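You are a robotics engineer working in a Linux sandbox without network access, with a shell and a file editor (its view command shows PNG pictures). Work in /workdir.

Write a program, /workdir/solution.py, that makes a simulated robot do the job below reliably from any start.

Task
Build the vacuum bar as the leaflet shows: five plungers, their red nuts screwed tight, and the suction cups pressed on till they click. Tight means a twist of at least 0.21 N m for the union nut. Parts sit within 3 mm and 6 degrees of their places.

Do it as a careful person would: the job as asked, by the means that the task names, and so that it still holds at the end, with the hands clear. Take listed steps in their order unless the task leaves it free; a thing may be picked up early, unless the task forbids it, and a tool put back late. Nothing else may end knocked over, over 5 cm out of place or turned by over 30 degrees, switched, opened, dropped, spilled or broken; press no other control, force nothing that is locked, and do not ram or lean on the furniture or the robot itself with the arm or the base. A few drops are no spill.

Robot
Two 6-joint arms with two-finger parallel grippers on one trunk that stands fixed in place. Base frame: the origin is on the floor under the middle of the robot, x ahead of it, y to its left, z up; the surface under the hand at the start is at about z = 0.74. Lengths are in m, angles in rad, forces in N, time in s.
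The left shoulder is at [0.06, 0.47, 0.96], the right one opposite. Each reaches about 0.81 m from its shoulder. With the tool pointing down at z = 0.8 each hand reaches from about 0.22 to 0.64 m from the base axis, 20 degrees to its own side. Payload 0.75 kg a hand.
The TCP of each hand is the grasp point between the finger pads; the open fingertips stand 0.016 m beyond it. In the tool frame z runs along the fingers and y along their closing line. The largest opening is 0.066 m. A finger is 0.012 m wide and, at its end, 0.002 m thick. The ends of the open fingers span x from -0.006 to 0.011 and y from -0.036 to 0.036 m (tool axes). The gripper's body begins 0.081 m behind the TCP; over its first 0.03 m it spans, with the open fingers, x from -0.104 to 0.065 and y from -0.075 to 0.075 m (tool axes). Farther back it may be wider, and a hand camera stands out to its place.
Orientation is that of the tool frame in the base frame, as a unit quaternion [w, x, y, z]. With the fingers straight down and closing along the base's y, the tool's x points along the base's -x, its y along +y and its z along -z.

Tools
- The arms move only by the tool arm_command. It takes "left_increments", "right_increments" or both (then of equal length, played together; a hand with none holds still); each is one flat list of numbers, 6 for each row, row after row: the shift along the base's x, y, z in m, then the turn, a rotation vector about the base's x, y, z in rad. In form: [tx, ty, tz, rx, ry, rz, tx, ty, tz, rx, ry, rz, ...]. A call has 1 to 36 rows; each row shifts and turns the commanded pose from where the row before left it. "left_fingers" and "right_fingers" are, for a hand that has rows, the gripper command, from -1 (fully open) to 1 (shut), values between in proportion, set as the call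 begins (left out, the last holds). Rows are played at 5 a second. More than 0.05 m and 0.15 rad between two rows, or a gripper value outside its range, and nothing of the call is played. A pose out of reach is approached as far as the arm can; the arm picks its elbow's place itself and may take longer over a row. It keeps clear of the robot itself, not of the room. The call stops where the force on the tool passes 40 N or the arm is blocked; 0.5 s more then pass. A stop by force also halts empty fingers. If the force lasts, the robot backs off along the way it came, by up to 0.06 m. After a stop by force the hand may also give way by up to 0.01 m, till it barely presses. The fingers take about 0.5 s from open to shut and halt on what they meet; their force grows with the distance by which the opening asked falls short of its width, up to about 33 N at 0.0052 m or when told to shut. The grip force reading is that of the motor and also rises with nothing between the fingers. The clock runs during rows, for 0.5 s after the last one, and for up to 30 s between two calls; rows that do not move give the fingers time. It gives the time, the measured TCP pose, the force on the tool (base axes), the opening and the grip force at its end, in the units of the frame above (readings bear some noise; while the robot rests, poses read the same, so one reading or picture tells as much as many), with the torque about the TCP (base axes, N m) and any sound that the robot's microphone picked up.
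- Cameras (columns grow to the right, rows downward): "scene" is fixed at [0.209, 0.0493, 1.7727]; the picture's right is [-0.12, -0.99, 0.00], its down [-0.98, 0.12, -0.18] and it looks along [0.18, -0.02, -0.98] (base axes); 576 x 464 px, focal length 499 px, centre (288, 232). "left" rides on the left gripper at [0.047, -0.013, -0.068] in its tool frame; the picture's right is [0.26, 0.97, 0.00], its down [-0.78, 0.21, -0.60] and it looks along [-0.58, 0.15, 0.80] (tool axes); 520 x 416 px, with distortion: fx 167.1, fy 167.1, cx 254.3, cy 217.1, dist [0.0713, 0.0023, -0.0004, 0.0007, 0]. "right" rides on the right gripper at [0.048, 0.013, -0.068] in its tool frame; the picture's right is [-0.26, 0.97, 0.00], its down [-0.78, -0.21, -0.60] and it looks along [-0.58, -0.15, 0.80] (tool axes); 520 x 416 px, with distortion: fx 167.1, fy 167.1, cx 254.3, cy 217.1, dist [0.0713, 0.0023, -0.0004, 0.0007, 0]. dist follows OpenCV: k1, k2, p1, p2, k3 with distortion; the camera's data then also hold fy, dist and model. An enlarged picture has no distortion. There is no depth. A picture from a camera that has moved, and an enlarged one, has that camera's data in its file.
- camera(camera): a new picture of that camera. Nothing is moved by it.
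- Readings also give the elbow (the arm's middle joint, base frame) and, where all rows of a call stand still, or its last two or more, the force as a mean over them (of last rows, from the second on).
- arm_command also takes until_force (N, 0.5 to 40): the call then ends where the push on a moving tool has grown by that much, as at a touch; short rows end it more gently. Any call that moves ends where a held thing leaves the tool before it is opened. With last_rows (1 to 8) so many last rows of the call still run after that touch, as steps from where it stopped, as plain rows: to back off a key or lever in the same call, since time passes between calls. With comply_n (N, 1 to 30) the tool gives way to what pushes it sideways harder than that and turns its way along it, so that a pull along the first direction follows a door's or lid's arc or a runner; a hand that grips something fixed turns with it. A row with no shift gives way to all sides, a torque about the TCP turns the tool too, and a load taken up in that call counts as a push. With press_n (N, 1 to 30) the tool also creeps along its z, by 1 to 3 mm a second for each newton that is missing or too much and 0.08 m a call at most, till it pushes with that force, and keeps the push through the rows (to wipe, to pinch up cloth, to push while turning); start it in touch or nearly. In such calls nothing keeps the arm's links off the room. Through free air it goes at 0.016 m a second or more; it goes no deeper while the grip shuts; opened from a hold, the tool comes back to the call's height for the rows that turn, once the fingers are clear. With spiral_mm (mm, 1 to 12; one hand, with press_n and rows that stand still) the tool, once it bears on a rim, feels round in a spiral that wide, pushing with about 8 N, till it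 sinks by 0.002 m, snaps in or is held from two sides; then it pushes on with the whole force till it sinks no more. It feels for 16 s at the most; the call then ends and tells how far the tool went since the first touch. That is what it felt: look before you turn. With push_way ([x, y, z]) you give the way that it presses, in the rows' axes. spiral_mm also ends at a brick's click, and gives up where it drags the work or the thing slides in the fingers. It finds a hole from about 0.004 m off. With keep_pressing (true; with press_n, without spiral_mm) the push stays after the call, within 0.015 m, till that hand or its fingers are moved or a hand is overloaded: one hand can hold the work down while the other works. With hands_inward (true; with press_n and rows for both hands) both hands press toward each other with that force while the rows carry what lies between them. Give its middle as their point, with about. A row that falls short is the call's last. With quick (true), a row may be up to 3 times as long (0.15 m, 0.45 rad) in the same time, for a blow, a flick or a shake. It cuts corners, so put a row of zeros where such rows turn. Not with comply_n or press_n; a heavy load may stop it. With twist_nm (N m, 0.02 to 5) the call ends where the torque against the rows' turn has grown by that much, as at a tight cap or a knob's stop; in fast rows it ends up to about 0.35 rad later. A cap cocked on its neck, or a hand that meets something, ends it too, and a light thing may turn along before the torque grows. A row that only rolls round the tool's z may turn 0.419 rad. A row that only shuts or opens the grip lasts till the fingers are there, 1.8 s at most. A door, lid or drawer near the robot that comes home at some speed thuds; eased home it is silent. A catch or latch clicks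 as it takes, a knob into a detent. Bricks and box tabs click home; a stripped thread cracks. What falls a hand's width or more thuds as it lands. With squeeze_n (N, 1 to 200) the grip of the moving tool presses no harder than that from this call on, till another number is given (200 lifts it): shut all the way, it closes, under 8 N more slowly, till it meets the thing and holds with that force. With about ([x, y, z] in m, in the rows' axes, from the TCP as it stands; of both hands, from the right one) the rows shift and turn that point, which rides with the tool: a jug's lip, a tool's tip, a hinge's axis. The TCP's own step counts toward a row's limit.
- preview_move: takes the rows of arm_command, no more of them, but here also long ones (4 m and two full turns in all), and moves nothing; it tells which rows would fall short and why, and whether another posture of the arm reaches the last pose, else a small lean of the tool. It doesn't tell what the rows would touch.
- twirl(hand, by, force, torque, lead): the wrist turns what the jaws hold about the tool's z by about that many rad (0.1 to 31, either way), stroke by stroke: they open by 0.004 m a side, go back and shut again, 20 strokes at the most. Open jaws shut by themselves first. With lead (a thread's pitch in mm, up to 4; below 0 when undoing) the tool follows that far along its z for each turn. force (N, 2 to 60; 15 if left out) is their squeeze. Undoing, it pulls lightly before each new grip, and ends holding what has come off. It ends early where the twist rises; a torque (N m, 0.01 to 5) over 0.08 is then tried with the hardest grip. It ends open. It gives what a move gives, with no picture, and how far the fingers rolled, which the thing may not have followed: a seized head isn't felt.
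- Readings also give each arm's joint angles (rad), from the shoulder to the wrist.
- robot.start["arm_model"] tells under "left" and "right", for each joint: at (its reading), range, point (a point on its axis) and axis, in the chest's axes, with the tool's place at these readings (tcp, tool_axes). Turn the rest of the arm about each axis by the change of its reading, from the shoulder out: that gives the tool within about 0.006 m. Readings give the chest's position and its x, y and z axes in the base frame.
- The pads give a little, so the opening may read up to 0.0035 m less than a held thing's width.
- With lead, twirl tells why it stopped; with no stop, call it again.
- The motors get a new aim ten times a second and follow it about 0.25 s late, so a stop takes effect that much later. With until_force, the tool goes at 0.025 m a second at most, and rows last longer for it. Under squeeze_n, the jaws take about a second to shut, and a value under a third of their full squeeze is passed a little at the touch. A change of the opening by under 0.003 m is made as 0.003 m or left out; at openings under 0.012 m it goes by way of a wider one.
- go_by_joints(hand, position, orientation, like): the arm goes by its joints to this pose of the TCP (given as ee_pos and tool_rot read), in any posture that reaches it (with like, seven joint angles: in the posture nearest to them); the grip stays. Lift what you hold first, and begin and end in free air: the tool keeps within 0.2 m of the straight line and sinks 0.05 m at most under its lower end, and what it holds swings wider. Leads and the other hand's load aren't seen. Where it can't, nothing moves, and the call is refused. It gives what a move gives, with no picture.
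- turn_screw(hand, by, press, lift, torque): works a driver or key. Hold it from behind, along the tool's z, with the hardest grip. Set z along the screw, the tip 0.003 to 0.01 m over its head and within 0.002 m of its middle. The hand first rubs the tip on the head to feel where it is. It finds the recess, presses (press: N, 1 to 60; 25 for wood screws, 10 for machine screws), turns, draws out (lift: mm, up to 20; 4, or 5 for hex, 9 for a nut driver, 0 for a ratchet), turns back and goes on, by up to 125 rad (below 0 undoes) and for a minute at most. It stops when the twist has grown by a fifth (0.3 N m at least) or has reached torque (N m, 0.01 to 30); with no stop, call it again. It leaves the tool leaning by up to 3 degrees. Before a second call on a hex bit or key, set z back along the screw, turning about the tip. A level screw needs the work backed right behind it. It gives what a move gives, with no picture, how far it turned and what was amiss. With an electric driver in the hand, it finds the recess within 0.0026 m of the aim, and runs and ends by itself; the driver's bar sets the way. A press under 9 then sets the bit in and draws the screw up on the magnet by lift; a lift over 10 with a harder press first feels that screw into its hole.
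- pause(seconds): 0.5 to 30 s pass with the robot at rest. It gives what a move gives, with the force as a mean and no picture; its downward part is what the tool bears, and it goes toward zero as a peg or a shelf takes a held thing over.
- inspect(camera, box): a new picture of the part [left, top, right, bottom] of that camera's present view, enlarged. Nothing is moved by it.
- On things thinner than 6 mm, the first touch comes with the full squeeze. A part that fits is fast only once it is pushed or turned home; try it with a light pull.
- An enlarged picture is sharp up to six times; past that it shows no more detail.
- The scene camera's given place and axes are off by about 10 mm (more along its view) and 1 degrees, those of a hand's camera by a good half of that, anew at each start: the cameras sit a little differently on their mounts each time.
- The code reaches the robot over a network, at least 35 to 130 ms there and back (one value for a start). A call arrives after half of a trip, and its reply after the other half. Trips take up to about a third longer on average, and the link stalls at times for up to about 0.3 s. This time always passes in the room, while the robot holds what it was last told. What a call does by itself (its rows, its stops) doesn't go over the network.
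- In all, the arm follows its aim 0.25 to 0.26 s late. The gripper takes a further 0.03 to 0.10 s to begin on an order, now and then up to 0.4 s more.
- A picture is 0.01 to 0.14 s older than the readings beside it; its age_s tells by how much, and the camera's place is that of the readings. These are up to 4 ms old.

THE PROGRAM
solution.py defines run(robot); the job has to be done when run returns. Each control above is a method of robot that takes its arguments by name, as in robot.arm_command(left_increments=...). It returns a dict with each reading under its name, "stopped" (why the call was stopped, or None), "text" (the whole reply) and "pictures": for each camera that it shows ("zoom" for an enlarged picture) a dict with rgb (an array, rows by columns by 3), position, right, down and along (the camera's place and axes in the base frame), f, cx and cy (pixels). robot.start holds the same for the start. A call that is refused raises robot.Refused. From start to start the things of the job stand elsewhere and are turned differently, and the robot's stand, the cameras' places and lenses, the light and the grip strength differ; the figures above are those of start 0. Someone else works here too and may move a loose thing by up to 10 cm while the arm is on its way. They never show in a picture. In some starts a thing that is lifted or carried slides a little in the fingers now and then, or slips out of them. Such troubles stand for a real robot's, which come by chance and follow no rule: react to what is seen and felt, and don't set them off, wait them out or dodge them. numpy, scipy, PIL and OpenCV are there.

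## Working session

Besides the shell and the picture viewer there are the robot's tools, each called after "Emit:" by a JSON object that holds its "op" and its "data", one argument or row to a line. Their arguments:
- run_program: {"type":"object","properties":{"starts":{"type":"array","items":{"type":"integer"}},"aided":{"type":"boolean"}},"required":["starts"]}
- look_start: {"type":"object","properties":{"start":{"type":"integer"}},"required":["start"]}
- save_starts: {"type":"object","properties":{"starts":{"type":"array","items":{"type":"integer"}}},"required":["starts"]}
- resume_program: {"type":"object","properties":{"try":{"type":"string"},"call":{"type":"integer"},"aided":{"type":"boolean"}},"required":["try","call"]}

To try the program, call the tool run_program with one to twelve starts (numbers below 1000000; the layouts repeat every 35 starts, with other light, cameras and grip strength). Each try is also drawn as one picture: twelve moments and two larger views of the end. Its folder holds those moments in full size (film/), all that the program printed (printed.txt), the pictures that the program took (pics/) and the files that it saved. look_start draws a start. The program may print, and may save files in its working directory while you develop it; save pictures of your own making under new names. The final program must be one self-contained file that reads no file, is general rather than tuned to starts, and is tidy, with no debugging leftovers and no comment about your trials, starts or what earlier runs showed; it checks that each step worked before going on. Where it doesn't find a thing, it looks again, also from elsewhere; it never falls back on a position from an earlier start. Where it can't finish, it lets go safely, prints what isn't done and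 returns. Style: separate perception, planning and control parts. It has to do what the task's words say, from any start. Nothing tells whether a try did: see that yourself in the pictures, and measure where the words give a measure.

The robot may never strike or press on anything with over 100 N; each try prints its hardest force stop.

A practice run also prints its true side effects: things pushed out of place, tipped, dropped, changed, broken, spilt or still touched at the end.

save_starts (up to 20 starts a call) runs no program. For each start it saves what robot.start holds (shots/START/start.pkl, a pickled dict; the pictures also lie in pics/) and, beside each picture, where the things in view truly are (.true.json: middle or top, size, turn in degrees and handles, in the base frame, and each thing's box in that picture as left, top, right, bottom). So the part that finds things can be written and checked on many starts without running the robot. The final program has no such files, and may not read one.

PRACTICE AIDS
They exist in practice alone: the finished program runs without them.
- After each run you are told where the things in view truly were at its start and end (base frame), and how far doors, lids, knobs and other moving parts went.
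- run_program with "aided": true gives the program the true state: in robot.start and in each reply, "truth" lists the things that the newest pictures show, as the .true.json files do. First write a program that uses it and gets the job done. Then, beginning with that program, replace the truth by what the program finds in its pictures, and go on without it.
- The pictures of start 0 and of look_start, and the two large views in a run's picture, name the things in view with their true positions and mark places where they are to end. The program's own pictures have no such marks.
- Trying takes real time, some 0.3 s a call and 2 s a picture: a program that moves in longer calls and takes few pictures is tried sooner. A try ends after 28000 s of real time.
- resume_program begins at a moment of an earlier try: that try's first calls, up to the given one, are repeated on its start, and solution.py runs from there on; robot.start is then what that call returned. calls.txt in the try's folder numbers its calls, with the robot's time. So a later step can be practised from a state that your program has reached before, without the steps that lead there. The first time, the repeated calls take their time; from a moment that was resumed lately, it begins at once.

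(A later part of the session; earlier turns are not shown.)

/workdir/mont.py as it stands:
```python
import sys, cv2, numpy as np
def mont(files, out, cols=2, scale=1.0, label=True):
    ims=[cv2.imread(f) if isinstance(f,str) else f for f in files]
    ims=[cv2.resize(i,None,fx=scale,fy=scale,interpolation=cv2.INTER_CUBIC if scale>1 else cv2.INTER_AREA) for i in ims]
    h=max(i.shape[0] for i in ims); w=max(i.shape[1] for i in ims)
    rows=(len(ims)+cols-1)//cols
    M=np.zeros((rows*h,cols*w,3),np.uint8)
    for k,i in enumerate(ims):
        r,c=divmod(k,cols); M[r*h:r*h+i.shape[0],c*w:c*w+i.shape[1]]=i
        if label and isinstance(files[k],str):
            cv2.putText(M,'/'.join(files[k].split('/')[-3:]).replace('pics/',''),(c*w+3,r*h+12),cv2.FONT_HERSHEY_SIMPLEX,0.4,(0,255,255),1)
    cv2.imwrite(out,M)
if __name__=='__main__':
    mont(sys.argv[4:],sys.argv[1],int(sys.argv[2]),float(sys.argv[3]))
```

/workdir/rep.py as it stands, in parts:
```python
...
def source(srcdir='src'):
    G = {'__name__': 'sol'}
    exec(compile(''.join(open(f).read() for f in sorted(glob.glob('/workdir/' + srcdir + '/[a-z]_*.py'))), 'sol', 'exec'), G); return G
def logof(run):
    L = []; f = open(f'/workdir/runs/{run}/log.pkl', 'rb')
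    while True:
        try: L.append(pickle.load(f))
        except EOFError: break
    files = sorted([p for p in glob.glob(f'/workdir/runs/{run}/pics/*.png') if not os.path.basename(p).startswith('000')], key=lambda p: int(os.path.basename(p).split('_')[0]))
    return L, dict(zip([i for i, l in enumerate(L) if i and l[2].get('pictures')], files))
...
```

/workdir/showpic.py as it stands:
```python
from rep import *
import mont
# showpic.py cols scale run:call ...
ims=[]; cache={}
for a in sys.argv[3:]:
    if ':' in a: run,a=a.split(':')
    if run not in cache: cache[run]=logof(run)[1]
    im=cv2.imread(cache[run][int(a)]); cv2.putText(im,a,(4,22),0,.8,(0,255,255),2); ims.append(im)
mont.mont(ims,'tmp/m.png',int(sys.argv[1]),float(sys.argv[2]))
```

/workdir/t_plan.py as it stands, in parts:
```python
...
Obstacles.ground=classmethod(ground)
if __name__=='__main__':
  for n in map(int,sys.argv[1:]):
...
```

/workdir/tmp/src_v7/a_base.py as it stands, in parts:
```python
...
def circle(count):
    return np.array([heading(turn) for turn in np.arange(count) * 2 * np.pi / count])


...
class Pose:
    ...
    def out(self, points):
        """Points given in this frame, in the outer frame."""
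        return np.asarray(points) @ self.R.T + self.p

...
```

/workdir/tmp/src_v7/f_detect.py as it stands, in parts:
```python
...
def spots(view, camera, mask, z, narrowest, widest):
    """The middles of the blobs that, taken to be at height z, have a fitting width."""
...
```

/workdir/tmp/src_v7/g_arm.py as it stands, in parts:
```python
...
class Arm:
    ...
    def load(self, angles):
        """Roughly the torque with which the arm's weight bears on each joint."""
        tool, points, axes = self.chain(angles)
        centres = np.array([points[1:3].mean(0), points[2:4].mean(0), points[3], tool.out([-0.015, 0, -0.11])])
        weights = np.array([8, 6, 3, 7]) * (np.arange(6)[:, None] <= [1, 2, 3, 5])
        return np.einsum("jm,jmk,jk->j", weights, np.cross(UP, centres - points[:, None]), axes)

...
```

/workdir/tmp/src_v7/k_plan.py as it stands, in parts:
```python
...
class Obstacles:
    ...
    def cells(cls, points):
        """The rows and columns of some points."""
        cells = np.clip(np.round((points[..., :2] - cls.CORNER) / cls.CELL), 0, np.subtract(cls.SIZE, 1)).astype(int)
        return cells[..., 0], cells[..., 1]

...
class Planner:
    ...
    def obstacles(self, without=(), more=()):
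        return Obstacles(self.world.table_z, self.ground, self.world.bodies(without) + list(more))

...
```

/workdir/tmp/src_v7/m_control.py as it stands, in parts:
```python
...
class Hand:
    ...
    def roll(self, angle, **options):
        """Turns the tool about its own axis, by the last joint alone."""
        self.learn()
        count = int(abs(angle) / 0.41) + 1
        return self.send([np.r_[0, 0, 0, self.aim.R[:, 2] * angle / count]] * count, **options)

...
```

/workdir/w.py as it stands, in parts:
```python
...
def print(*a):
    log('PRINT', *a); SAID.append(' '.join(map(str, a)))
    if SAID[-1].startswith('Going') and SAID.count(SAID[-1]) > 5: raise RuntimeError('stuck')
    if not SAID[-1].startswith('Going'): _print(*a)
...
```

View /workdir/tmp/m.png

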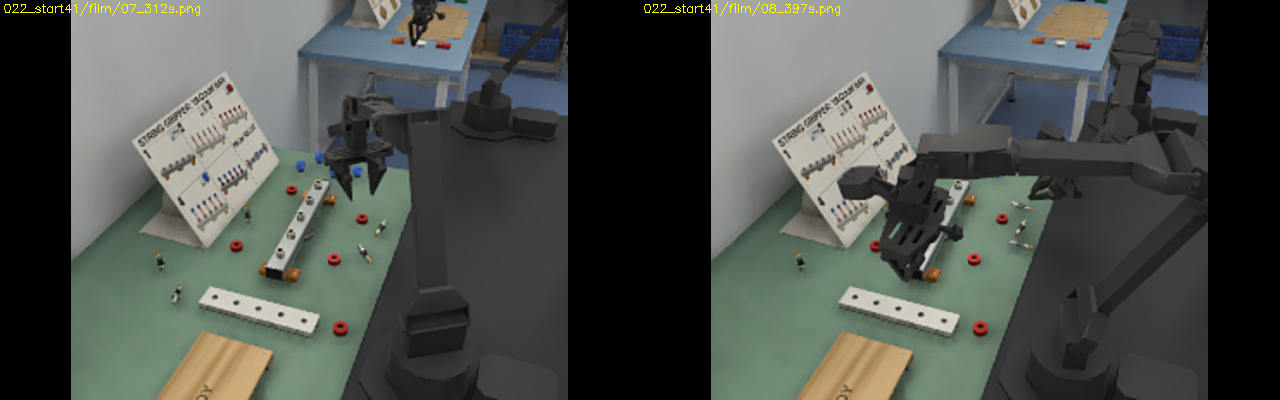

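```bash
cd /workdir && cat > tmp/t31.py <<'EOF'
from rep import *
import glob, re
np.set_printoptions(precision=3,suppress=True,formatter=None)
G=source('src')
blocked=[];free=[]
for run in sorted(glob.glob('runs/022_start*')+glob.glob('runs/019_start*')+glob.glob('runs/021_start*')):
    try: L,_=logof(run[5:])
    except Exception as e: continue
    for i,(n,k,r) in enumerate(L):
        if n!='arm_command': continue
        t=r.get('text',''); h='left' if 'left_increments' in k else 'right'
        q=r[h+'_tool_rot']; R=G['Rotation'].from_quat(np.roll(q,-1)).as_matrix(); p=np.array(r[h+'_ee_pos']); P=G['Pose'](p,R)
        pts=P.out(np.vstack([G['HAND_BODY'][h],G['finger_points'](r[h+'_finger_gap'])]))
        if pts[:,0].min()<0.2: (blocked if "robot's body" in t else free).append((run[9:],i,pts))
pickle.dump((blocked,free),open('tmp/trunk.pkl','wb'))
print(len(blocked),len(free))
def dist(pts,X,Z):
    a,b=pts[:,0]-X,pts[:,2]-Z
    return (np.hypot(np.maximum(a,0),np.maximum(b,0))+np.minimum(np.maximum(a,b),0)).min()
for X in (.12,.13,.14,.15,.16):
    for Z in (.85,.86,.87,.88,.89,.9):
        b=np.array([dist(p,X,Z) for *_,p in blocked]); f=np.array([dist(p,X,Z) for *_,p in free])
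        print(X,Z,'blocked',np.percentile(b,[0,25,50,75,90,100]),'free',np.sort(f)[[0,5,20]])
EOF
./py tmp/t31.py; cat src/g_arm.py; python3 -c "
import pickle
s=pickle.load(open('shots/0/start.pkl','rb')); print([k for k in s]); print(s['arm_model']['left']['joints'][0] if 'joints' in s['arm_model']['left'] else list(s['arm_model']['left'])); print([k for k in s['arm_model']])"
```

```text
58 476
0.12 0.85 blocked [-0.006  0.027  0.033  0.041  0.044  0.049] free [-0.007 -0.006  0.027]
0.12 0.86 blocked [-0.011  0.026  0.031  0.038  0.042  0.049] free [-0.01  -0.01   0.019]
0.12 0.87 blocked [-0.011  0.021  0.027  0.035  0.041  0.049] free [-0.01  -0.01   0.013]
0.12 0.88 blocked [-0.011  0.016  0.023  0.029  0.037  0.049] free [-0.01  -0.01   0.009]
0.12 0.89 blocked [-0.011  0.008  0.016  0.028  0.032  0.049] free [-0.01  -0.01   0.005]
0.12 0.9 blocked [-0.011  0.002  0.015  0.02   0.029  0.046] free [-0.01 -0.01 -0.  ]
0.13 0.85 blocked [-0.013  0.017  0.026  0.031  0.035  0.042] free [-0.012 -0.012  0.018]
0.13 0.86 blocked [-0.016  0.017  0.021  0.028  0.034  0.039] free [-0.017 -0.016  0.014]
0.13 0.87 blocked [-0.021  0.013  0.018  0.026  0.032  0.039] free [-0.02  -0.02   0.006]
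0.13 0.88 blocked [-0.021  0.009  0.017  0.024  0.029  0.039] free [-0.02  -0.02   0.001]
0.13 0.89 blocked [-0.021  0.005  0.012  0.018  0.024  0.039] free [-0.02  -0.02  -0.001]
0.13 0.9 blocked [-0.021 -0.003  0.006  0.017  0.02   0.038] free [-0.02  -0.02  -0.005]
0.14 0.85 blocked [-0.014  0.007  0.016  0.023  0.025  0.032] free [-0.015 -0.014  0.009]
0.14 0.86 blocked [-0.023  0.007  0.014  0.019  0.024  0.031] free [-0.022 -0.022  0.007]
0.14 0.87 blocked [-0.026  0.005  0.01   0.017  0.024  0.029] free [-0.027 -0.026  0.003]
0.14 0.88 blocked [-0.031 -0.     0.008  0.015  0.021  0.029] free [-0.03  -0.03  -0.005]
0.14 0.89 blocked [-0.031 -0.001  0.006  0.013  0.016  0.029] free [-0.03  -0.03  -0.009]
0.14 0.9 blocked [-0.031 -0.006  0.002  0.008  0.013  0.029] free [-0.03  -0.03  -0.011]
0.15 0.85 blocked [-0.021 -0.003  0.007  0.013  0.017  0.022] free [-0.021 -0.021  0.001]
0.15 0.86 blocked [-0.024 -0.003  0.006  0.011  0.015  0.022] free [-0.025 -0.024 -0.003]
0.15 0.87 blocked [-0.033 -0.003  0.003  0.007  0.014  0.021] free [-0.032 -0.032 -0.003]
0.15 0.88 blocked [-0.036 -0.005 -0.001  0.007  0.013  0.019] free [-0.037 -0.036 -0.007]
0.15 0.89 blocked [-0.041 -0.01  -0.002  0.004  0.009  0.019] free [-0.04  -0.04  -0.015]
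0.15 0.9 blocked [-0.041 -0.011 -0.005  0.002  0.004  0.019] free [-0.04  -0.04  -0.019]
0.16 0.85 blocked [-0.021 -0.007 -0.003  0.004  0.008  0.012] free [-0.022 -0.021 -0.006]
0.16 0.86 blocked [-0.031 -0.013 -0.003  0.002  0.005  0.012] free [-0.031 -0.031 -0.009]
0.16 0.87 blocked [-0.034 -0.013 -0.004  0.001  0.004  0.011] free [-0.035 -0.034 -0.013]
0.16 0.88 blocked [-0.043 -0.013 -0.007 -0.003  0.003  0.011] free [-0.042 -0.042 -0.013]
0.16 0.89 blocked [-0.046 -0.015 -0.011 -0.003  0.002  0.009] free [-0.047 -0.046 -0.017]
0.16 0.9 blocked [-0.051 -0.02  -0.012 -0.006 -0.002  0.009] free [-0.05  -0.05  -0.025]
# ======================================================================
# Estimation: the arms and the world
# ======================================================================

class Arm:
    """The kinematics of one arm. The left arm's angles are mirrored, so both share the formulas."""
    JOINTS = [0, 1, 3, 4, 5, 6]
    STIFFNESS = np.array([60, 300, 230, 105, 40, 10])  # N m / rad
    USUAL = np.array([-0.6, 0.2, 1.5, 0, 1.2, 0])  # the middle of the postures that it works in

    def __init__(self, start, name):
        model = start["arm_model"][name]
        _, shoulder, elbow, _, wrist, _ = np.array(model["point"])[self.JOINTS]
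        self.shoulder = shoulder + start["chest position"]
        self.upper, self.fore = length(elbow - shoulder), length(wrist - elbow)
        self.hand = length(model["tcp"] - wrist)
        self.bend = np.arctan2(np.dot(cross(UP, elbow - shoulder), model["axis"][1]),
                               elbow[2] - shoulder[2]) - model["at"][1]
        self.side = 1 if name == "left" else -1
        self.mirror = np.array([-self.side, 1, 1, -self.side, 1, -self.side])
        self.limits = np.array(model["range"])[self.JOINTS]
        self.reach = self.upper + self.fore - 14 * MM  # of the wrist, with the elbow still bent
        tool = Pose(np.add(model["tcp"], start["chest position"]),
                    Rotation.from_matrix(np.transpose(model["tool_axes"])).as_matrix())
        self.wide_view = View(start["pictures"][name])
        self.mount = tool.inverse() @ self.wide_view.read_pose

    def chain(self, angles):
        """The tool's pose, and a point on each joint's axis with that axis."""
        swing = about_z(angles[0])
        elbow = self.shoulder + self.upper * swing @ about_y(angles[1] + self.bend)[:, 2]
        forearm = swing @ about_y(angles[1] + angles[2]) @ about_z(angles[3])
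        wrist = elbow + self.fore * forearm[:, 2]
        tool = forearm @ about_y(angles[4]) @ about_z(angles[5])
        points = np.array([self.shoulder, self.shoulder, elbow, wrist, wrist, wrist])
        axes = np.array([UP, swing[:, 1], swing[:, 1], forearm[:, 2], forearm[:, 1], tool[:, 2]])
        return Pose(wrist + self.hand * tool[:, 2], tool), points, axes

    def pose(self, angles):
        return self.chain(angles)[0]

    def stretch(self, pose):
        """From the shoulder to the wrist."""
        return pose.p - self.hand * pose.R[..., 2] - self.shoulder

    def angles(self, pose):
        """Joint angles for a pose or an array of poses; for one out of reach, those of the stretched arm."""
        x, y, z = np.moveaxis(self.stretch(pose), -1, 0)
        span = np.clip(np.sqrt(x * x + y * y + z * z), 0.05, self.upper + self.fore - 1e-4)
        at_shoulder = np.arccos((span ** 2 + self.upper ** 2 - self.fore ** 2) / (2 * span * self.upper))
        at_wrist = np.arccos((span ** 2 + self.fore ** 2 - self.upper ** 2) / (2 * span * self.fore))
        swing, slope = np.arctan2(y, x), np.arctan2(np.hypot(x, y), z)
        lift = slope - at_shoulder - self.bend
        hand = np.swapaxes(about_z(swing) @ about_y(slope + at_wrist), -1, -2) @ pose.R
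        return np.stack([swing, lift, slope + at_wrist - lift, np.arctan2(hand[..., 1, 2], hand[..., 0, 2]),
                         np.arccos(np.clip(hand[..., 2, 2], -1, 1)), np.arctan2(hand[..., 2, 1], -hand[..., 2, 0])], -1)

    def within_reach(self, pose, spare=8 * MM):
        """The pose, drawn level toward the shoulder if the arm has too little length to spare for it."""
        stretch = self.stretch(pose)
        excess = length(stretch[:2]) - np.sqrt((self.upper + self.fore - spare) ** 2 - stretch[2] ** 2)
        return pose.shifted(-unit(stretch * [1, 1, 0]) * max(excess, 0))

    def strain(self, angles, force):
        """How far the aim of each joint has to lie beyond its angle for the tool to push with a force."""
        tool, points, axes = self.chain(angles)
        return np.cross(axes, tool.p - points) @ force / self.STIFFNESS

    def load(self, angles):
        """Roughly the torque with which the arm's weight bears on each joint."""
        tool, points, axes = self.chain(angles)
        centres = np.array([points[1:3].mean(0), points[2:4].mean(0), points[3], tool.out([-0.015, 0, -0.11])])
        weights = np.array([8, 6, 3, 7]) * (np.arange(6)[:, None] <= [1, 2, 3, 5])
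        return np.einsum("jm,jmk,jk->j", weights, np.cross(UP, centres - points[:, None]), axes)

    def influences(self, angles):
        """What the error of each joint's reading grows with: a constant, the load and the angle."""
        return np.array([np.ones(6), self.load(angles), angles - self.USUAL])


['stopped', 'text', 't', 'left_ee_pos', 'left_tool_rot', 'left_contact_force', 'left_wrist_torque', 'left_finger_gap', 'left_finger_force', 'left_joint angles', 'left_elbow', 'right_ee_pos', 'right_tool_rot', 'right_contact_force', 'right_wrist_torque', 'right_finger_gap', 'right_finger_force', 'right_joint angles', 'right_elbow', 'chest position', 'chest axes', 'pictures', 'arm_model']
['at', 'range', 'point', 'axis', 'slides', 'tcp', 'tool_axes']
['left', 'right']
```

```bash
cd /workdir && ./lg 022_start46 268 284 150 | grep -v 'feel_down'; echo; ./lg 022_start80 355 363 150; echo; ./lg 022_start78 244 254 150;  f(){ ls runs/022_start$1/fit_$2_* | tail -1; }; ./py mont.py tmp/m.png 4 1 $(f 46 0284) $(f 46 0317) $(f 80 0363) $(f 80 0504) $(f 78 0254) $(f 78 0284) 2>&1 | tail -1
```

```text
[268] l.scan() -> None nnnnncpccccppp bar [465.4 49.4 86.6] True off [0.1 -0.0 0.2 -3.0 -1.1 -1.7] tz 738.8
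[269] sight Part(plunger) True 0.44/0.53 rel [7.3 -42.8 -146.9] chg [-0.0 -0.4 -0.0]
[270] . l t426 n7 p [368.6 77.8 760.5] e [-1.3 -0.5 -4.2] az 10 F [-3.3 3.9 3.5] T -0.11 gap 28.5 
[271] sight Part(plunger) True 0.61/1.00 rel [7.3 -41.9 -12.3] chg [-1.1 0.9 -1.3]
[272] . l t428 n2 p [368.0 77.6 751.6] e [-1.5 -1.0 -3.1] az 9 F [-2.5 3.3 4.7] T -0.11 gap 28.5 
[273] . l t429 n1 p [370.4 77.9 747.1] e [0.1 0.9 0.5] az 10 F [-3.0 3.2 5.9] T -0.06 gap 28.9 
[274] . l t430 n3 p [370.6 77.0 747.2] az 10 F [-5.3 3.9 4.8] T 0.10 gap 10.4 squeeze_n=200
[275] . l t433 n10 p [370.6 76.9 897.7] e [0.1 -0.2 1.8] az 9 F [0.5 -1.8 -6.0] T 0.10 gap 10.4 
[276] l.sight_held() -> True pinch [2.1 0.2 0.2] axis [-49.9 0.1] sq 0.00 tilt [-9.2 56.2] 0.61/0.46
[276] l.fit(Stack(2,0))
[277] . l t439 n27 p [467.6 50.4 892.1] e [1.2 0.4 0.8] az 150 F [0.6 -0.1 2.8] T 0.04 gap 10.4 
[278] l.sight_held(.,(Stack(2,0))) -> True pinch [2.1 0.1 0.1] axis [-50.0 0.3] sq 0.00 tilt [-0.6 -0.4] 0.75/0.46
[278] sight Stack(2,0) False nofit rel [-2.2 -0.9 -105.3] chg [0.0 0.0 0.0]
[280] l.scan() -> None nnnnncpccccpp bar [465.4 49.6 86.6] True off [0.2 -0.1 0.1 -3.1 -1.2 -1.7] tz 738.9
[281] . l t441 n1 p [465.3 50.5 888.6] e [-0.7 -0.7 -2.8] az 150 F [-5.4 3.4 0.7] T -0.01 gap 10.4 
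[282] l.sight_held(.,(Stack(2,0))) -> True pinch [2.2 0.1 -0.0] axis [-49.9 0.3] sq 0.00 tilt [0.4 -0.3] 0.75/0.46
[282] sight Stack(2,0) False nofit rel [0.1 -0.9 -101.7] chg [0.0 0.0 0.0]
[284] l.scan() -> None nnnnncpccccpp bar [465.3 49.6 86.6] True off [0.2 -0.1 0.1 -3.1 -1.2 -1.6] tz 739.0
[284] PRINT Going on after: the bar isn't where it was
[284] l.get_clear()

[355] . r t616 n3 p [300.1 118.1 747.5] az 120 F [-0.9 -9.7 4.1] T 0.07 gap 10.5 squeeze_n=200
[356] . r t619 n10 p [300.2 117.1 895.1] e [-1.0 -0.3 -1.9] az 121 F [1.3 0.9 -5.3] T 0.09 gap 10.5 
[357] r.sight_held() -> True pinch [1.0 -0.0 0.6] axis [-49.5 -0.7] sq 0.00 tilt [-48.8 -29.6] 0.58/0.43
[357] r.fit(Stack(1,0))
[358] . r t625 n26 p [481.7 16.4 894.0] e [-0.1 -1.1 0.5] az -95 F [-0.5 -1.2 2.3] T -0.08 gap 10.5 
[359] r.sight_held(.,(Stack(1,0))) -> True pinch [1.3 -0.1 0.2] axis [-49.5 -0.6] sq 0.00 tilt [0.4 -0.4] 0.66/0.44
[359] sight Stack(1,0) False nofit rel [0.2 0.6 -106.2] chg [0.0 0.0 0.0]
[360] r.scan() -> None nnncpnccpcncpp bar [480.4 86.8 91.2] True off [-0.1 0.1 0.6 1.6 0.1 -0.7] tz 739.6
[361] . r t627 n1 p [479.6 15.3 890.2] e [-2.0 0.6 -2.6] az -95 F [-3.6 -8.3 1.1] T -0.00 gap 10.5 
[362] r.sight_held(.,(Stack(1,0))) -> True pinch [1.4 -0.0 -0.0] axis [-49.5 -0.6] sq 0.00 tilt [0.4 0.5] 0.66/0.43
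[362] sight Stack(1,0) False nofit rel [2.4 1.5 -102.6] chg [0.0 0.0 0.0]
[363] r.scan() -> None nnncpnccpcncpp bar [480.4 86.8 91.2] True off [-0.1 0.0 0.6 1.6 0.1 -0.7] tz 739.6
[363] PRINT Going on after: the bar isn't where it was
[363] l.get_clear()
[363] r.get_clear()

[244] . r t368 n2 p [362.1 165.7 748.3] e [1.1 -1.1 -0.3] az 179 F [-7.0 -11.6 5.2] T -0.08 gap 27.8 
[245] . r t370 n3 p [360.9 166.6 747.9] az 180 F [-6.4 -10.3 4.7] T -0.10 gap 10.4 squeeze_n=200
[246] . r t372 n10 p [360.7 165.5 892.7] e [-1.1 -0.4 -5.1] az 180 F [0.5 1.5 -5.3] T -0.03 gap 10.4 
[247] r.sight_held() -> True pinch [0.8 -0.1 1.4] axis [-48.2 0.7] sq 0.00 tilt [-0.9 -57.2] 0.71/0.53
[247] r.fit(Stack(1,0))
[248] . r t380 n36 p [489.2 -43.6 938.1] e [3.7 7.3 43.1] az 28 F [13.7 8.5 -0.9] T 0.06 gap 10.4 
[249] . r t382 n4 p [491.0 -51.4 895.9] az 25 F [1.1 0.8 2.3] T 0.00 gap 10.4 
[250] r.sight_held(.,(Stack(1,0))) -> True pinch [1.0 -0.1 1.1] axis [-48.1 0.7] sq 0.00 tilt [-0.3 0.4] 0.74/0.53
[250] sight Stack(1,0) True 0.59/0.32 rel [-3.1 0.6 -107.3] chg [-1.0 -0.4 -0.2]
[250] r.line_up(Stack(1,0),.)
[251] . r t384 n6 p [488.8 -52.0 863.2] e [-0.2 -0.2 0.4] az 25 F [1.9 0.6 2.0] T 0.02 gap 10.4 
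[252] r.sight_held(.,(Stack(1,0))) -> True pinch [0.8 -0.1 1.3] axis [-48.2 0.6] sq 0.00 tilt [-0.2 0.3] 0.76/0.53
[252] sight Stack(1,0) False nofit rel [-0.6 1.5 -74.4] chg [0.0 0.0 0.0]
[253] . r t385 n2 p [488.0 -51.8 853.6] e [-0.8 0.5 -0.5] az 25 F [2.4 0.6 1.4] T 0.03 gap 10.4 
[254] r.sight_held(.,(Stack(1,0))) -> True pinch [0.8 -0.1 1.3] axis [-48.2 0.7] sq 0.00 tilt [-0.1 0.1] 0.75/0.53
[254] sight Stack(1,0) False nofit rel [0.2 1.3 -64.8] chg [0.0 0.0 0.0]
[254] PRINT Going on after: lost sight of the socket
[254] l.get_clear()
[254] r.get_clear()ls: cannot access 'runs/022_start80/fit_0363_*': No such file or directory
```

```bash
cd /workdir && grep -E "next_move" runs/022_start*/out.txt runs/019_start*/out.txt | grep "Fit(plunger" | sed 's/.*-> (\([a-z]*\),\([^,]*\),.*/\2/' | awk '{printf "%d\n", $1*57.3+($1<0?-0.5:0.5)}' | sort -n | uniq -c | tr '\n' ';'; ./py showpic.py 3 0.8 022_start46:278 279 022_start80:359 022_start78:250 252 254; grep -n -A14 "next_move.*,-0.[6-9].*Fit(plunger" runs/022_start*/out.txt | grep -c . ; for s in 41 42 43 45 46 47 49 51 73 76 78 80; do awk '/next_move/{l=$0; sub(/.*-> \(/,"",l); split(l,a,","); lean=a[2]*57.3} /sight Stack/{ if (lean<-20) printf "%s ", (($0 ~ /nofit/)?"X":$(NF-7-($0~/\[ /)))} /\.fit\(/{ if (lean<-20) printf "\n'$s' %d: ", lean}' runs/022_start$s/out.txt; done | cut -c1-150
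```

```text
     43 -50;      1 -45;      1 -20;      7 -5;     27 0;     25 5;     19 10;     20 15;     15 20;      8 25;      8 30;      1 35;703

41 -50: rel rel rel rel 
41 -50: rel rel rel rel 
42 -50: rel rel rel rel 
43 -50: rel rel rel rel 
43 -50: rel rel rel rel 
43 -50: rel rel rel rel 
45 -50: rel rel rel rel 
45 -50: rel rel rel rel 
46 -50: X X 
46 -50: X X 
47 -50: rel rel rel rel 
49 -50: rel rel rel rel 
49 -50: rel rel rel rel 
49 -50: rel rel rel rel 
51 -50: rel rel rel rel 
51 -50: rel rel rel rel 
73 -50: rel rel rel rel 
73 -50: rel rel rel rel 
73 -50: rel rel rel rel 
73 -50: rel rel rel rel 
73 -50: rel rel rel rel 
78 -45: rel rel rel rel 
78 -50: rel X X 
78 -50: rel rel X rel 
78 -20: rel rel rel rel 
78 -50: rel X rel rel 
80 -50: X X 
80 -50: X X 
```

View /workdir/tmp/m.png

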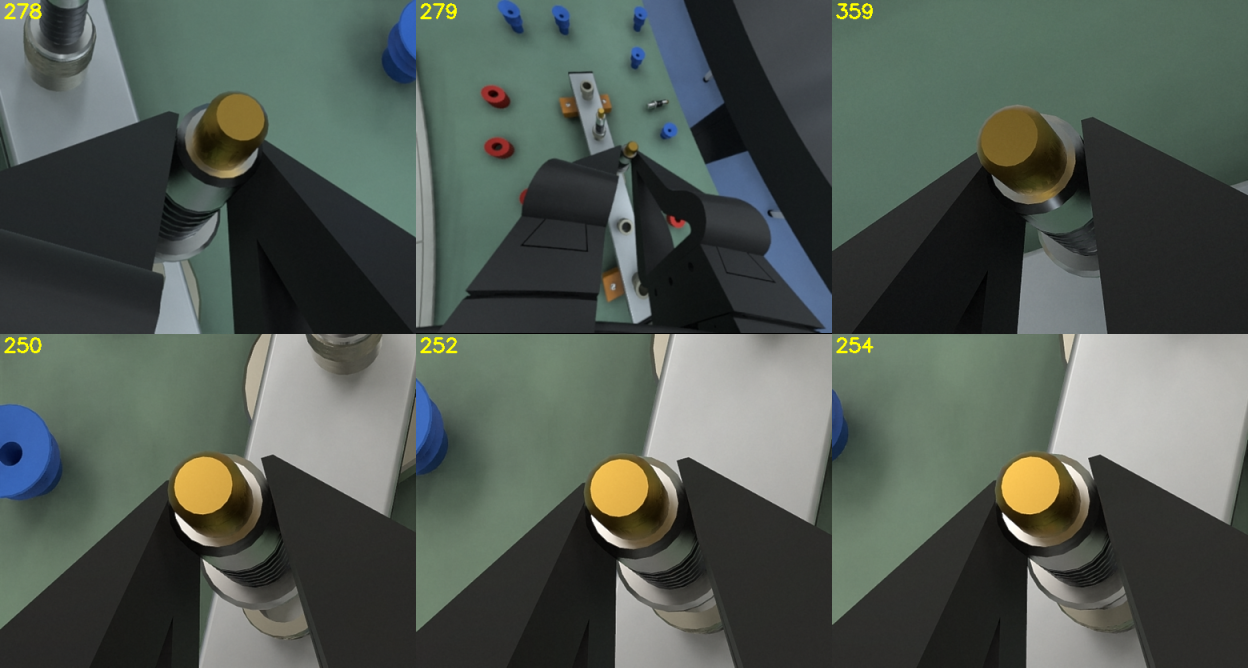

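```bash
cd /workdir && cat > tmp/t32.py <<'EOF'
from rep import *
run,a,b=sys.argv[1],int(sys.argv[2]),int(sys.argv[3])
L,_=logof(run); seen={}
for i,(n,k,r) in enumerate(L):
    if not a<=i<=b or not r.get('pictures'): continue
    for t in r.get('truth') or []:
        if t['name']=='spring plunger' and t['centre'][2]<.8:
            key=tuple(np.round(np.array(t['centre'])/.006).astype(int))
            if key not in seen: seen[key]=1; print(i,n,t['centre'],t['tilt'],t['yaw'])
EOF
./py tmp/t32.py 022_start42 185 1990; grep -E "adopt" runs/022_start42/out.txt | tail -n +15 | cut -c1-110 | head -24
```

```text
185 inspect [0.305, 0.048, 0.769] 0 -127.0
185 inspect [0.585, 0.241, 0.769] 0 -102.0
185 inspect [0.259, -0.082, 0.748] 96 160.0
185 inspect [0.571, 0.117, 0.769] 0 96.0
185 inspect [0.343, 0.002, 0.748] 96 19.0
194 inspect [0.247, 0.078, 0.759] 92 119.0
199 inspect [0.251, 0.08, 0.748] 96 114.0
217 camera [0.443, 0.044, 0.748] 96 172.0
371 inspect [0.376, -0.134, 0.762] 97 -110.0
376 inspect [0.377, -0.135, 0.748] 95 -112.0
1074 inspect [0.206, 0.002, 0.783] 95 -169.0
1079 inspect [0.206, -0.003, 0.748] 96 -170.0
1873 inspect [0.096, -0.003, 0.148] 95 -19.0
[50] r.adopt(.) -> None Body(nut,[257.0 199.1 739.7],[0.0 0.0 57.3]) 0.58
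[74] r.adopt(.) -> None Body(plunger,[307.7 46.1 739.1],[0.0 0.0 57.3]) 0.65
[96] l.adopt(.) -> None Body(plunger,[567.9 410.6 749.8],[9.0 -56.3 -5.6]) 0.50
[138] l.adopt(.) -> None Body(plunger,[548.9 180.1 749.6],[0.9 -57.0 -5.6]) 0.50
[161] l.adopt(.) -> None Body(plunger,[549.4 179.7 749.8],[1.0 -57.0 -5.6]) 0.49
[1085] r.adopt(.) -> None Body(nut,[359.2 181.4 738.9],[0.0 0.0 57.3]) 0.80
[1478] l.adopt(.) -> None Body(plunger,[202.4 22.8 749.5],[13.8 -55.3 -5.6]) 0.46
```

```bash
cd /workdir && ./lg 022_start78 284 300 160 | grep -v scan; ./py tmp/t32.py 022_start78 284 310; ./lg 022_start47 160 182 160 | grep -v scan | tail -22;  ./py tmp/t32.py 022_start47 160 200
```

```text
[284] r.sight_held(.,(Stack(1,0))) -> True pinch [1.0 -0.1 0.8] axis [-48.1 0.4] sq 0.00 tilt [0.0 0.2] 0.75/0.53
[284] sight Stack(1,0) False nofit rel [-1.2 0.7 -65.6] chg [0.0 0.0 0.0]
[284] PRINT Going on after: lost sight of the socket
[284] l.get_clear()
[284] r.get_clear()
[285] . r t444 n7 p [488.2 -51.4 932.0] e [-0.5 -0.0 -1.4] az 25 F [1.4 1.7 -4.7] T -0.00 gap 10.4 
[285] r.set_down()
[286] . r t448 n27 p [410.7 -213.7 928.4] e [18.1 12.7 129.9] az 98 F [4.4 2.3 0.7] T 0.06 gap 10.4 REACH 
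[287] r.sight_held() -> True pinch [1.0 -0.1 0.8] axis [-48.1 0.3] sq 0.00 tilt [-4.9 -1.2] 0.70/0.53
[288] . r t450 n36 p [407.1 -220.3 924.4] e [11.6 8.7 142.5] az 100 F [5.1 3.7 0.9] T 0.09 gap 10.4 REACH 
[289] . r t450 n1 p [405.6 -221.1 923.0] e [-1.6 0.0 -1.4] az 100 F [5.8 3.4 -1.9] T 0.02 gap 10.4 
[290] . r t452 n3 p [405.6 -221.1 923.0] az 100 F [-1.9 -2.1 -0.2] T -0.07 gap 28.6 thud squeeze_n=200
[291] . r t453 n3 p [405.5 -221.2 922.9] e [-0.2 0.0 -0.2] az 100 F [9.4 5.3 0.7] T -0.04 gap 28.6 
[292] sight Part(plunger) False 0.00/0.94 rel [0.4 0.6 -182.2] chg [0.0 0.0 0.0]
[292] PRINT Going on after: a plunger isn't where it was
[292] l.get_clear()
[292] r.get_clear()
[293] . r t454 n1 p [404.6 -221.7 922.8] e [-1.0 0.0 -0.1] az 100 F [11.9 6.1 -0.7] T -0.05 gap 28.6 
[294] . r t456 n3 p [404.3 -221.8 922.1] az 100 F [-2.8 -1.8 0.6] T -0.11 gap 46.5 squeeze_n=200
[295] . r t457 n3 p [402.0 -223.0 919.9] e [-2.6 0.0 -2.1] az 100 F [14.0 7.3 -0.8] T -0.04 gap 46.5 
[295] r.look_on(Stack(1,0))
[296] sight Stack(1,1) False 0.02/0.60 rel [85.3 172.5 -131.2] chg [0.0 0.0 0.0]
[296] .recover() -> None 
[296] CHECKPOINT t 457 [0, 0, 1, 0, 1]
[298] r.adopt(.) -> None Body(plunger,[537.3 -204.6 751.3],[55.4 13.4 -5.6]) 0.64
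[299] . r t464 n21 p [447.1 -247.9 972.5] e [-1.4 0.8 4.0] az 31 F [10.4 5.9 1.2] T -0.02 gap 46.5 
284 inspect [0.373, -0.27, 0.769] 0 64.0
284 inspect [0.54, 0.364, 0.769] 0 102.0
292 inspect [0.563, -0.199, 0.748] 96 -57.0
[170] .rescue(plunger) -> None 
[170] .early_move() -> None 
[170] .next_move(plunger,(Stack(0,0),Stack(1,0),Stack(2,0),Stack(3,0),Stack(4,0))) -> (left,2.007,Part(plunger),Body(plunger,[295.1 55.6 748.6],[49.4 28.5 -5.6]
[170] l.pick(Part(plunger),2.007)
[171] . l t276 n21 p [659.8 243.3 893.2] e [-0.4 -4.1 -0.7] az 79 F [-16.0 7.0 -2.0] T 0.01 gap 28.4 
[173] sight Part(plunger) True 0.52/1.00 rel [-40.6 11.4 -145.2] chg [-0.5 0.2 -0.5]
[174] . l t279 n7 p [661.5 248.9 762.2] e [-0.7 1.8 -0.6] az 80 F [-1.6 1.6 2.5] T 0.06 gap 28.4 
[175] sight Part(plunger) True 0.37/1.00 rel [-42.2 5.7 -13.6] chg [0.0 0.0 0.0]
[175] l.feel_down(Pose([660.0 247.2 764.4]),Part(plunger))
[176] . l t280 n2 p [661.8 249.1 752.5] e [-0.5 2.1 -0.2] az 80 F [-2.1 1.2 2.0] T -0.00 gap 28.4 
[176] l.feel_down(Pose([660.0 247.2 756.4]),Part(plunger))
[177] . l t282 n2 p [661.2 247.2 744.6] e [-0.3 0.1 -0.1] az 80 F [-13.0 6.3 4.2] T -0.01 gap 28.4 
[178] . l t283 n3 p [663.0 246.3 744.6] az 80 F [1.2 -0.3 2.8] T 0.05 gap 10.4 squeeze_n=200
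[179] . l t285 n10 p [663.6 246.1 874.5] e [0.6 0.0 -19.5] az 80 F [0.6 -0.5 -0.6] T -0.02 gap 0.0 stopped in row 6 (left hand): the held thing left the tool; t
[179] PRINT Going on after: the left arm stopped: stopped in row 6 (left hand): the held thing left the tool; the commanded pose is now the measured one
[179] l.get_clear()
[180] . l t286 n1 p [663.8 246.0 874.0] e [0.2 -0.0 -0.5] az 80 F [-6.2 2.4 -3.1] T -0.00 gap 0.0 
[181] . l t288 n3 p [663.8 246.0 874.6] az 80 F [12.6 -4.8 0.5] T 0.01 gap 18.0 squeeze_n=200
[182] . l t289 n3 p [662.1 245.0 895.3] e [-1.1 -1.6 1.3] az 80 F [0.4 -0.8 -4.5] T -0.01 gap 18.0 
[182] r.get_clear()
[182] .recover() -> None 
[182] CHECKPOINT t 289 [0, 0, 0, 0, 0]
160 inspect [0.394, -0.091, 0.769] 0 27.0
160 inspect [0.317, 0.001, 0.748] 95 -121.0
160 inspect [0.661, 0.139, 0.769] 0 -18.0
160 inspect [0.656, 0.25, 0.748] 96 97.0
160 inspect [0.297, 0.217, 0.769] 0 62.0
183 camera [0.691, 0.225, 0.748] 96 -93.0
```

```bash
cd /workdir && cat > tmp/t33.py <<'EOF'
from rep import *
np.set_printoptions(precision=2,suppress=True,formatter=None,linewidth=200)
run,a,b=sys.argv[1],int(sys.argv[2]),int(sys.argv[3])
L,_=logof(run)
for i,(n,k,r) in enumerate(L):
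    if a<=i<=b and n=='arm_command':
        h='left' if 'left_increments' in k else 'right'
        t=r['text']; j=t.find('out of reach')
        print(i,h,r[h+'_joint angles'],r[h+'_ee_pos'],t[j:j+200].replace('\n',' ') if j>0 else '')
EOF
./py tmp/t33.py 022_start78 277 303; ./py tmp/t33.py 019_start2 1330 1343; python3 -c "
import pickle
s=pickle.load(open('shots/0/start.pkl','rb')); print(s['arm_model']['right']['range'])"
```

```text
277 right [0.62, 0.569, 0.0, 1.463, 0.653, 1.583, -2.255] [0.321, -0.134, 0.9063] 
279 right [0.515, 0.899, 0.0, 0.89, 0.841, 1.372, 1.445] [0.4888, -0.0601, 0.8993] 
281 right [0.513, 0.949, 0.0, 0.909, 0.85, 1.332, 1.4] [0.4899, -0.0609, 0.8649] 
283 right [0.513, 0.958, 0.0, 0.916, 0.852, 1.316, 1.388] [0.4907, -0.0608, 0.8574] 
285 right [0.513, 0.871, 0.0, 0.819, 0.824, 1.438, 1.531] [0.4909, -0.0609, 0.9351] 
286 right [0.513, 0.873, 0.0, 0.784, 0.293, 2.182, 0.447] [0.4197, -0.2131, 0.9354] out of reach, approached as far as the arm can: row 18 (row 18: joint 5 at its end (1 is at the shoulder); short by 0.008 m and 0.07 rad) right joints allow a turn about the tool's z of: [2.618, -3.49
288 right [0.513, 0.873, 0.0, 0.81, 0.271, 2.192, 0.415] [0.4162, -0.2193, 0.9313] out of reach, approached as far as the arm can: row 1 (row 1: joint 5 at its end (1 is at the shoulder); short by 0.004 m and 0.052 rad) right joints allow a turn about the tool's z of: [2.618, -3.316
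289 right [0.513, 0.873, 0.0, 0.819, 0.271, 2.192, 0.412] [0.4147, -0.22, 0.9298] 
290 right [0.513, 0.873, 0.0, 0.819, 0.271, 2.192, 0.412] [0.4146, -0.22, 0.9299] 
291 right [0.513, 0.873, 0.0, 0.82, 0.271, 2.192, 0.412] [0.4145, -0.2201, 0.9299] 
293 right [0.513, 0.871, 0.0, 0.826, 0.271, 2.192, 0.412] [0.4136, -0.2204, 0.9291] 
294 right [0.513, 0.871, 0.0, 0.829, 0.271, 2.19, 0.412] [0.4135, -0.2208, 0.9285] 
295 right [0.513, 0.871, 0.0, 0.843, 0.271, 2.19, 0.412] [0.4112, -0.222, 0.9266] 
299 right [0.52, 0.309, 0.0, 1.412, -0.016, 1.415, 1.557] [0.4481, -0.2511, 0.983] 
301 right [0.538, 0.269, 0.0, 1.59, 0.028, 0.763, -0.099] [0.5082, -0.1982, 0.975] 
1331 right [0.597, 0.426, 0.0, 1.869, 0.995, 0.12, -1.154] [0.4972, -0.1483, 0.8684] 
1333 right [0.597, 0.429, 0.0, 1.874, 1.203, 0.113, -1.372] [0.4982, -0.1469, 0.8684] out of reach, approached as far as the arm can: row 1 (row 1: the arm can't take that pose from this posture; short by 0.003 m and 0.052 rad) right joints allow a turn about the tool's z of: [4.538, -
1334 right [0.599, 0.429, 0.0, 1.876, 1.213, 0.106, -1.37] [0.4983, -0.147, 0.8682] 
1336 right [0.6, 0.429, 0.0, 1.878, 1.229, 0.099, -1.381] [0.4983, -0.1469, 0.8681] 
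1337 right [0.6, 0.429, 0.0, 1.881, 1.311, 0.098, -1.463] [0.4983, -0.1468, 0.8681] 
1338 right [0.602, 0.429, 0.0, 1.883, 1.337, 0.094, -1.482] [0.4983, -0.1468, 0.8681] out of reach, approached as far as the arm can: row 1 (row 1: the arm can't take that pose from this posture; short by 0.017 m and 0.105 rad) right joints allow a turn about the tool's z of: [4.712, -
1340 right [0.602, 0.429, 0.0, 1.892, 1.588, 0.093, -1.749] [0.4983, -0.1464, 0.8686] out of reach, approached as far as the arm can: row 1 (row 1: the arm can't take that pose from this posture; short by 0.017 m and 0.122 rad) right joints allow a turn about the tool's z of: [5.061, -
1342 right [0.602, 0.428, 0.0, 1.901, 1.873, 0.098, -2.039] [0.4983, -0.1462, 0.8695] out of reach, approached as far as the arm can: row 1 (row 1: the arm can't take that pose from this posture; short by 0.003 m and 0.07 rad) right joints allow a turn about the tool's z of: [5.236, -1
1343 right [0.602, 0.428, 0.0, 1.902, 1.913, 0.098, -2.068] [0.4984, -0.1463, 0.8696] 
[[-3.05433, 3.05433], [-1.81514, 1.22173], [0.0, 0.0], [0.03491, 3.10669], [-3.05433, 3.05433], [-1.8326, 2.19911], [-3.05433, 3.05433]]
```

```bash
cd /workdir && cat src/f_detect.py | head -60; cat ed.py
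```

```text
# ======================================================================
# Perception: finding things by their colours
# ======================================================================

TABLE_COLOUR = np.array([112.0, 137.0, 117.0])
BAR_TABS = np.array([[along, side, 8] for along in (-151, 151) for side in (-33, 33)]) * MM


def white_balance(view):
    """Gains that give the table, as this camera sees it, its usual colour."""
    r, g, b = np.moveaxis(view.smooth, -1, 0)
    greenish = (g > 1.04 * r) & (g > 1.02 * b) & (g * g > 1.25 * r * b) & (g > 50)
    return TABLE_COLOUR / np.median(view.smooth[greenish], 0) if greenish.mean() > 0.02 else np.ones(3)


class Colours:
    """Masks of the colours that matter in a picture."""

    def __init__(self, rgb):
        r, g, b = np.moveaxis(rgb + 4, -1, 0).astype(np.float32)
        self.red = (r > 1.8 * g) & (r > 1.8 * b) & (g < 1.4 * b) & (r > 40)
        self.blue = (b > 2.1 * r) & (b > 1.35 * g) & (b > 50)
        self.orange = (r > 1.4 * g) & (g > 1.7 * b) & (r > 60)
        self.table = (g > 1.11 * r) & (g < 1.5 * r) & (g > 1.06 * b) & (g < 1.35 * b) & (g > 50)
        self.grey = (np.max([r, g, b], 0) < 1.17 * np.min([r, g, b], 0)) & (g > 70) & ~self.table
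        self.yellow = (np.minimum(r, g) - b) / (g + 20)
        self.brass = (r < 1.42 * g) & (r > 0.93 * g) & (self.yellow > 0.13)

    def brass_specks(self, width):
        """Patches of brass that are narrower than `width` pixels."""
        by_orange = cv2.dilate(cv2.erode(np.uint8(self.orange), np.ones((3, 3))), np.ones((9, 9))) > 0
        speck = cv2.morphologyEx(self.yellow, cv2.MORPH_TOPHAT, disc(int(width) // 2))
        return self.brass & ~by_orange & (speck > 0.13)


def on_level(camera, rays, z):
    """Where rays of a camera meet a level plane; those that miss it end far away."""
    rays = rays @ camera.R.T
    return camera.p + rays * (camera.p[2] - z) / np.maximum(-rays[..., 2:], 1e-3)


def spots(view, camera, mask, z, narrowest, widest):
    """The middles of the blobs that, taken to be at height z, have a fitting width."""
    found = []
    for contour in cv2.findContours(mask.astype(np.uint8), cv2.RETR_LIST, cv2.CHAIN_APPROX_NONE)[0]:
        if cv2.contourArea(contour, oriented=True) > 0:
            continue
        corners = contour + np.array([[-0.5, 0], [0.5, 0], [0, -0.5], [0, 0.5]])
        rays = view.ray(cv2.convexHull(corners.reshape(-1, 2).astype(np.float32))[:, 0])
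        facing = axes_of(unit(rays.mean(0)), X)
        flat = rays @ facing
        middle, sides, _ = cv2.minAreaRect((flat[:, 1:] / flat[:, :1]).astype(np.float32))
        point = on_level(camera, facing @ np.r_[1, middle], z)
        distance = length(point - camera.p)
        if narrowest < max(sides) * distance < widest and distance < 0.6:
            found.append(point)
    return found


def share_in(view, camera, mask, points):
def sub(f, a, b, n=1):
    import glob
    f=glob.glob('/workdir/src/'+f+'_*.py')[0] if len(f)==1 else f
    s=open(f).read(); assert s.count(a)==n, (f,a,s.count(a)); open(f,'w').write(s.replace(a,b))
```

```bash
cd /workdir && cat tmp/t25.py ck.py; ./lg 022_start42 1066 1080 170 | grep -v scan; ls runs/022_start42/state_* | tr '\n' ' ' | sed 's/runs.022_start42.//g'
```

```text
sys_path=__import__('sys').path.insert(0,'tmp')
from t24 import *
import mont
ims = []
for run in sys.argv[1:]:
    G, F, job = load(run); w, P = job.world, job.planner; O = G['Obstacles']
    ob = P.obstacles(); h = ob.heights
    im = cv2.applyColorMap(np.uint8(np.clip(h / .08, 0, 1) * 255), cv2.COLORMAP_JET); im[h == -1] = 255; im[h == -.5] = 200
    for t in [t for i in range(len(F.L)) if F.L[i][2].get('pictures') for t in truth(F, i, 'plunger holder')][-1:]:
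        print(run, t); a = np.radians(t['yaw']); u = np.array([np.cos(a), np.sin(a)]); v = np.array([-u[1], u[0]]); s = np.array(t['size'][:2]) / 2
        c = (np.array([t['centre'][:2] + i * s[0] * u + j * s[1] * v for i, j in ((1, 1), (1, -1), (-1, -1), (-1, 1))]) - O.CORNER) / O.CELL
        cv2.polylines(im, [np.int32(np.round(c[:, ::-1]))], True, (255, 0, 255), 1)
    im = im[75:400, 110:650][::-1, ::-1].copy(); cv2.putText(im, run[4:], (2, 14), 0, .5, (0, 0, 0)); ims.append(im)
mont.mont(ims, 'tmp/m.png', 3, 1.0)
from rep import *
import builtins
def ck(run, call, srcdir='tmp/src_v4'):
    G = source(srcdir); builtins.SOL = G
    class U(pickle.Unpickler):
        def persistent_load(s, k): return None if k == 'robot' else {x.name: x for x in (*G['ORDER'], G['SOCKET'])}[k]
    return G, U(open(f'/workdir/runs/{run}/state_{call}.pkl', 'rb')).load()[1]
def heightmap(ob, marks=()):
    h = ob.heights; im = cv2.applyColorMap(np.uint8(np.clip(h / .15, 0, 1) * 255), cv2.COLORMAP_JET); im[h < 0] = 255
    return im[::-1, ::-1].copy()
[1066] . r t1671 n7 p [272.4 88.5 769.8] e [0.0 1.2 2.9] az 120 F [-1.9 -1.9 2.4] T 0.01 gap 23.2 
[1067] sight Part(plunger) True 0.54/1.00 rel [6.2 4.2 -20.1] chg [-1.8 0.8 0.0]
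[1067] r.feel_down(Pose([276.5 87.6 768.2]),Part(plunger))
[1068] . r t1673 n2 p [273.0 88.7 757.9] e [0.5 0.5 1.0] az 120 F [-1.7 -2.4 2.4] T 0.02 gap 23.2 
[1068] r.feel_down(Pose([276.5 87.6 760.2]),Part(plunger))
[1069] . r t1674 n2 p [272.9 88.3 749.3] e [0.1 0.5 0.5] az 120 F [-4.2 -11.3 2.4] T -0.04 gap 23.2 
[1070] . r t1675 n3 p [273.4 88.8 749.4] az 120 F [-3.9 -7.9 2.5] T -0.01 gap 10.4 squeeze_n=200
[1071] . r t1678 n10 p [275.8 88.2 897.7] e [0.5 -2.4 1.2] az 120 F [-6.8 -14.3 -2.2] T 0.02 gap 10.4 
[1072] r.sight_held() -> True pinch [35.6 0.3 3.6] axis [-96.2 0.5] sq 0.00 tilt [-50.2 -27.0] 0.65/0.85
[1072] r.set_down(None)
[1073] . r t1682 n19 p [203.7 21.5 784.7] e [0.0 1.4 21.0] az -165 F [0.2 1.3 2.3] T 0.00 gap 10.4 REACH 
[1074] r.sight_held() -> True pinch [35.6 0.2 3.7] axis [-96.1 0.5] sq 0.00 tilt [13.4 -55.4] 0.61/0.85
[1075] . r t1683 n15 p [203.8 18.6 774.8] e [-2.7 0.3 27.6] az -165 F [-1.8 -3.8 1.9] T 0.04 gap 10.4 REACH 
[1076] . r t1684 n1 p [204.0 19.5 776.7] e [0.9 0.1 1.9] az -165 F [-2.4 -9.0 1.5] T 0.02 gap 10.4 
[1077] . r t1686 n3 p [212.0 17.8 777.0] az -166 F [2.2 -0.5 1.7] T -0.01 gap 28.1 squeeze_n=200
[1078] . r t1688 n8 p [213.7 17.1 895.3] e [-0.1 -1.8 -1.3] az -167 F [0.9 1.8 -3.9] T -0.02 gap 28.4 
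[1079] sight Part(plunger) True 0.58/1.00 rel [-10.1 6.4 -145.7] chg [1.4 -2.2 0.0]
[1079] CHECKPOINT t 1688 [0, 1, 1, 1, 0]
state_1079.pkl state_118.pkl state_1210.pkl state_134.pkl state_1342.pkl state_1475.pkl state_157.pkl state_1603.pkl state_1734.pkl state_180.pkl state_1874.pkl state_199.pkl state_216.pkl state_376.pkl state_516.pkl state_56.pkl state_659.pkl state_71.pkl state_808.pkl state_90.pkl state_942.pkl 
```

```bash
cd /workdir && cat > tmp/t34.py <<'EOF'
from rep import *
import builtins, mont
def ck(run, call, G):
    builtins.SOL = G
    class U(pickle.Unpickler):
        def persistent_load(s, k): return None if k == 'robot' else Exception if k=='Refused' else {x.name: x for x in (*G['ORDER'], G['SOCKET'], G['SNAG'])}[k]
    return U(open(f'/workdir/runs/{run}/state_{call}.pkl', 'rb')).load()[1]
if __name__=='__main__':
    G=source('src'); O=G['Obstacles']; ims=[]
    for a in sys.argv[1:]:
        run,call=a.split(':'); job=ck(run,call,G); P=job.planner; P.mapped=None
        ob=P.obstacles(); h=ob.heights
        im = cv2.applyColorMap(np.uint8(np.clip(h / .08, 0, 1) * 255), cv2.COLORMAP_JET); im[h == -1] = 255; im[h == -.5] = 200
        for s in P.spots(ob):
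            r,c=O.cells(s); cv2.circle(im,(int(c),int(r)),4,(255,0,255),-1)
        im[100,::6]=0; im[150,::6]=0
        im = im[50:400, 110:650][::-1, ::-1].copy(); cv2.putText(im, a[4:], (2, 14), 0, .5, (0, 0, 0)); ims.append(im)
    mont.mont(ims, 'tmp/m.png', 3, .9)
EOF
l(){ ls runs/022_start$1/state_* | sed 's/.*state_//; s/.pkl//' | sort -n | tail -1; }; ./py tmp/t34.py 022_start42:942 022_start41:243 022_start43:$(l 43) 022_start78:$(l 78) 022_start80:$(l 80) 022_start73:$(l 73)
```

```text
(no output)
```

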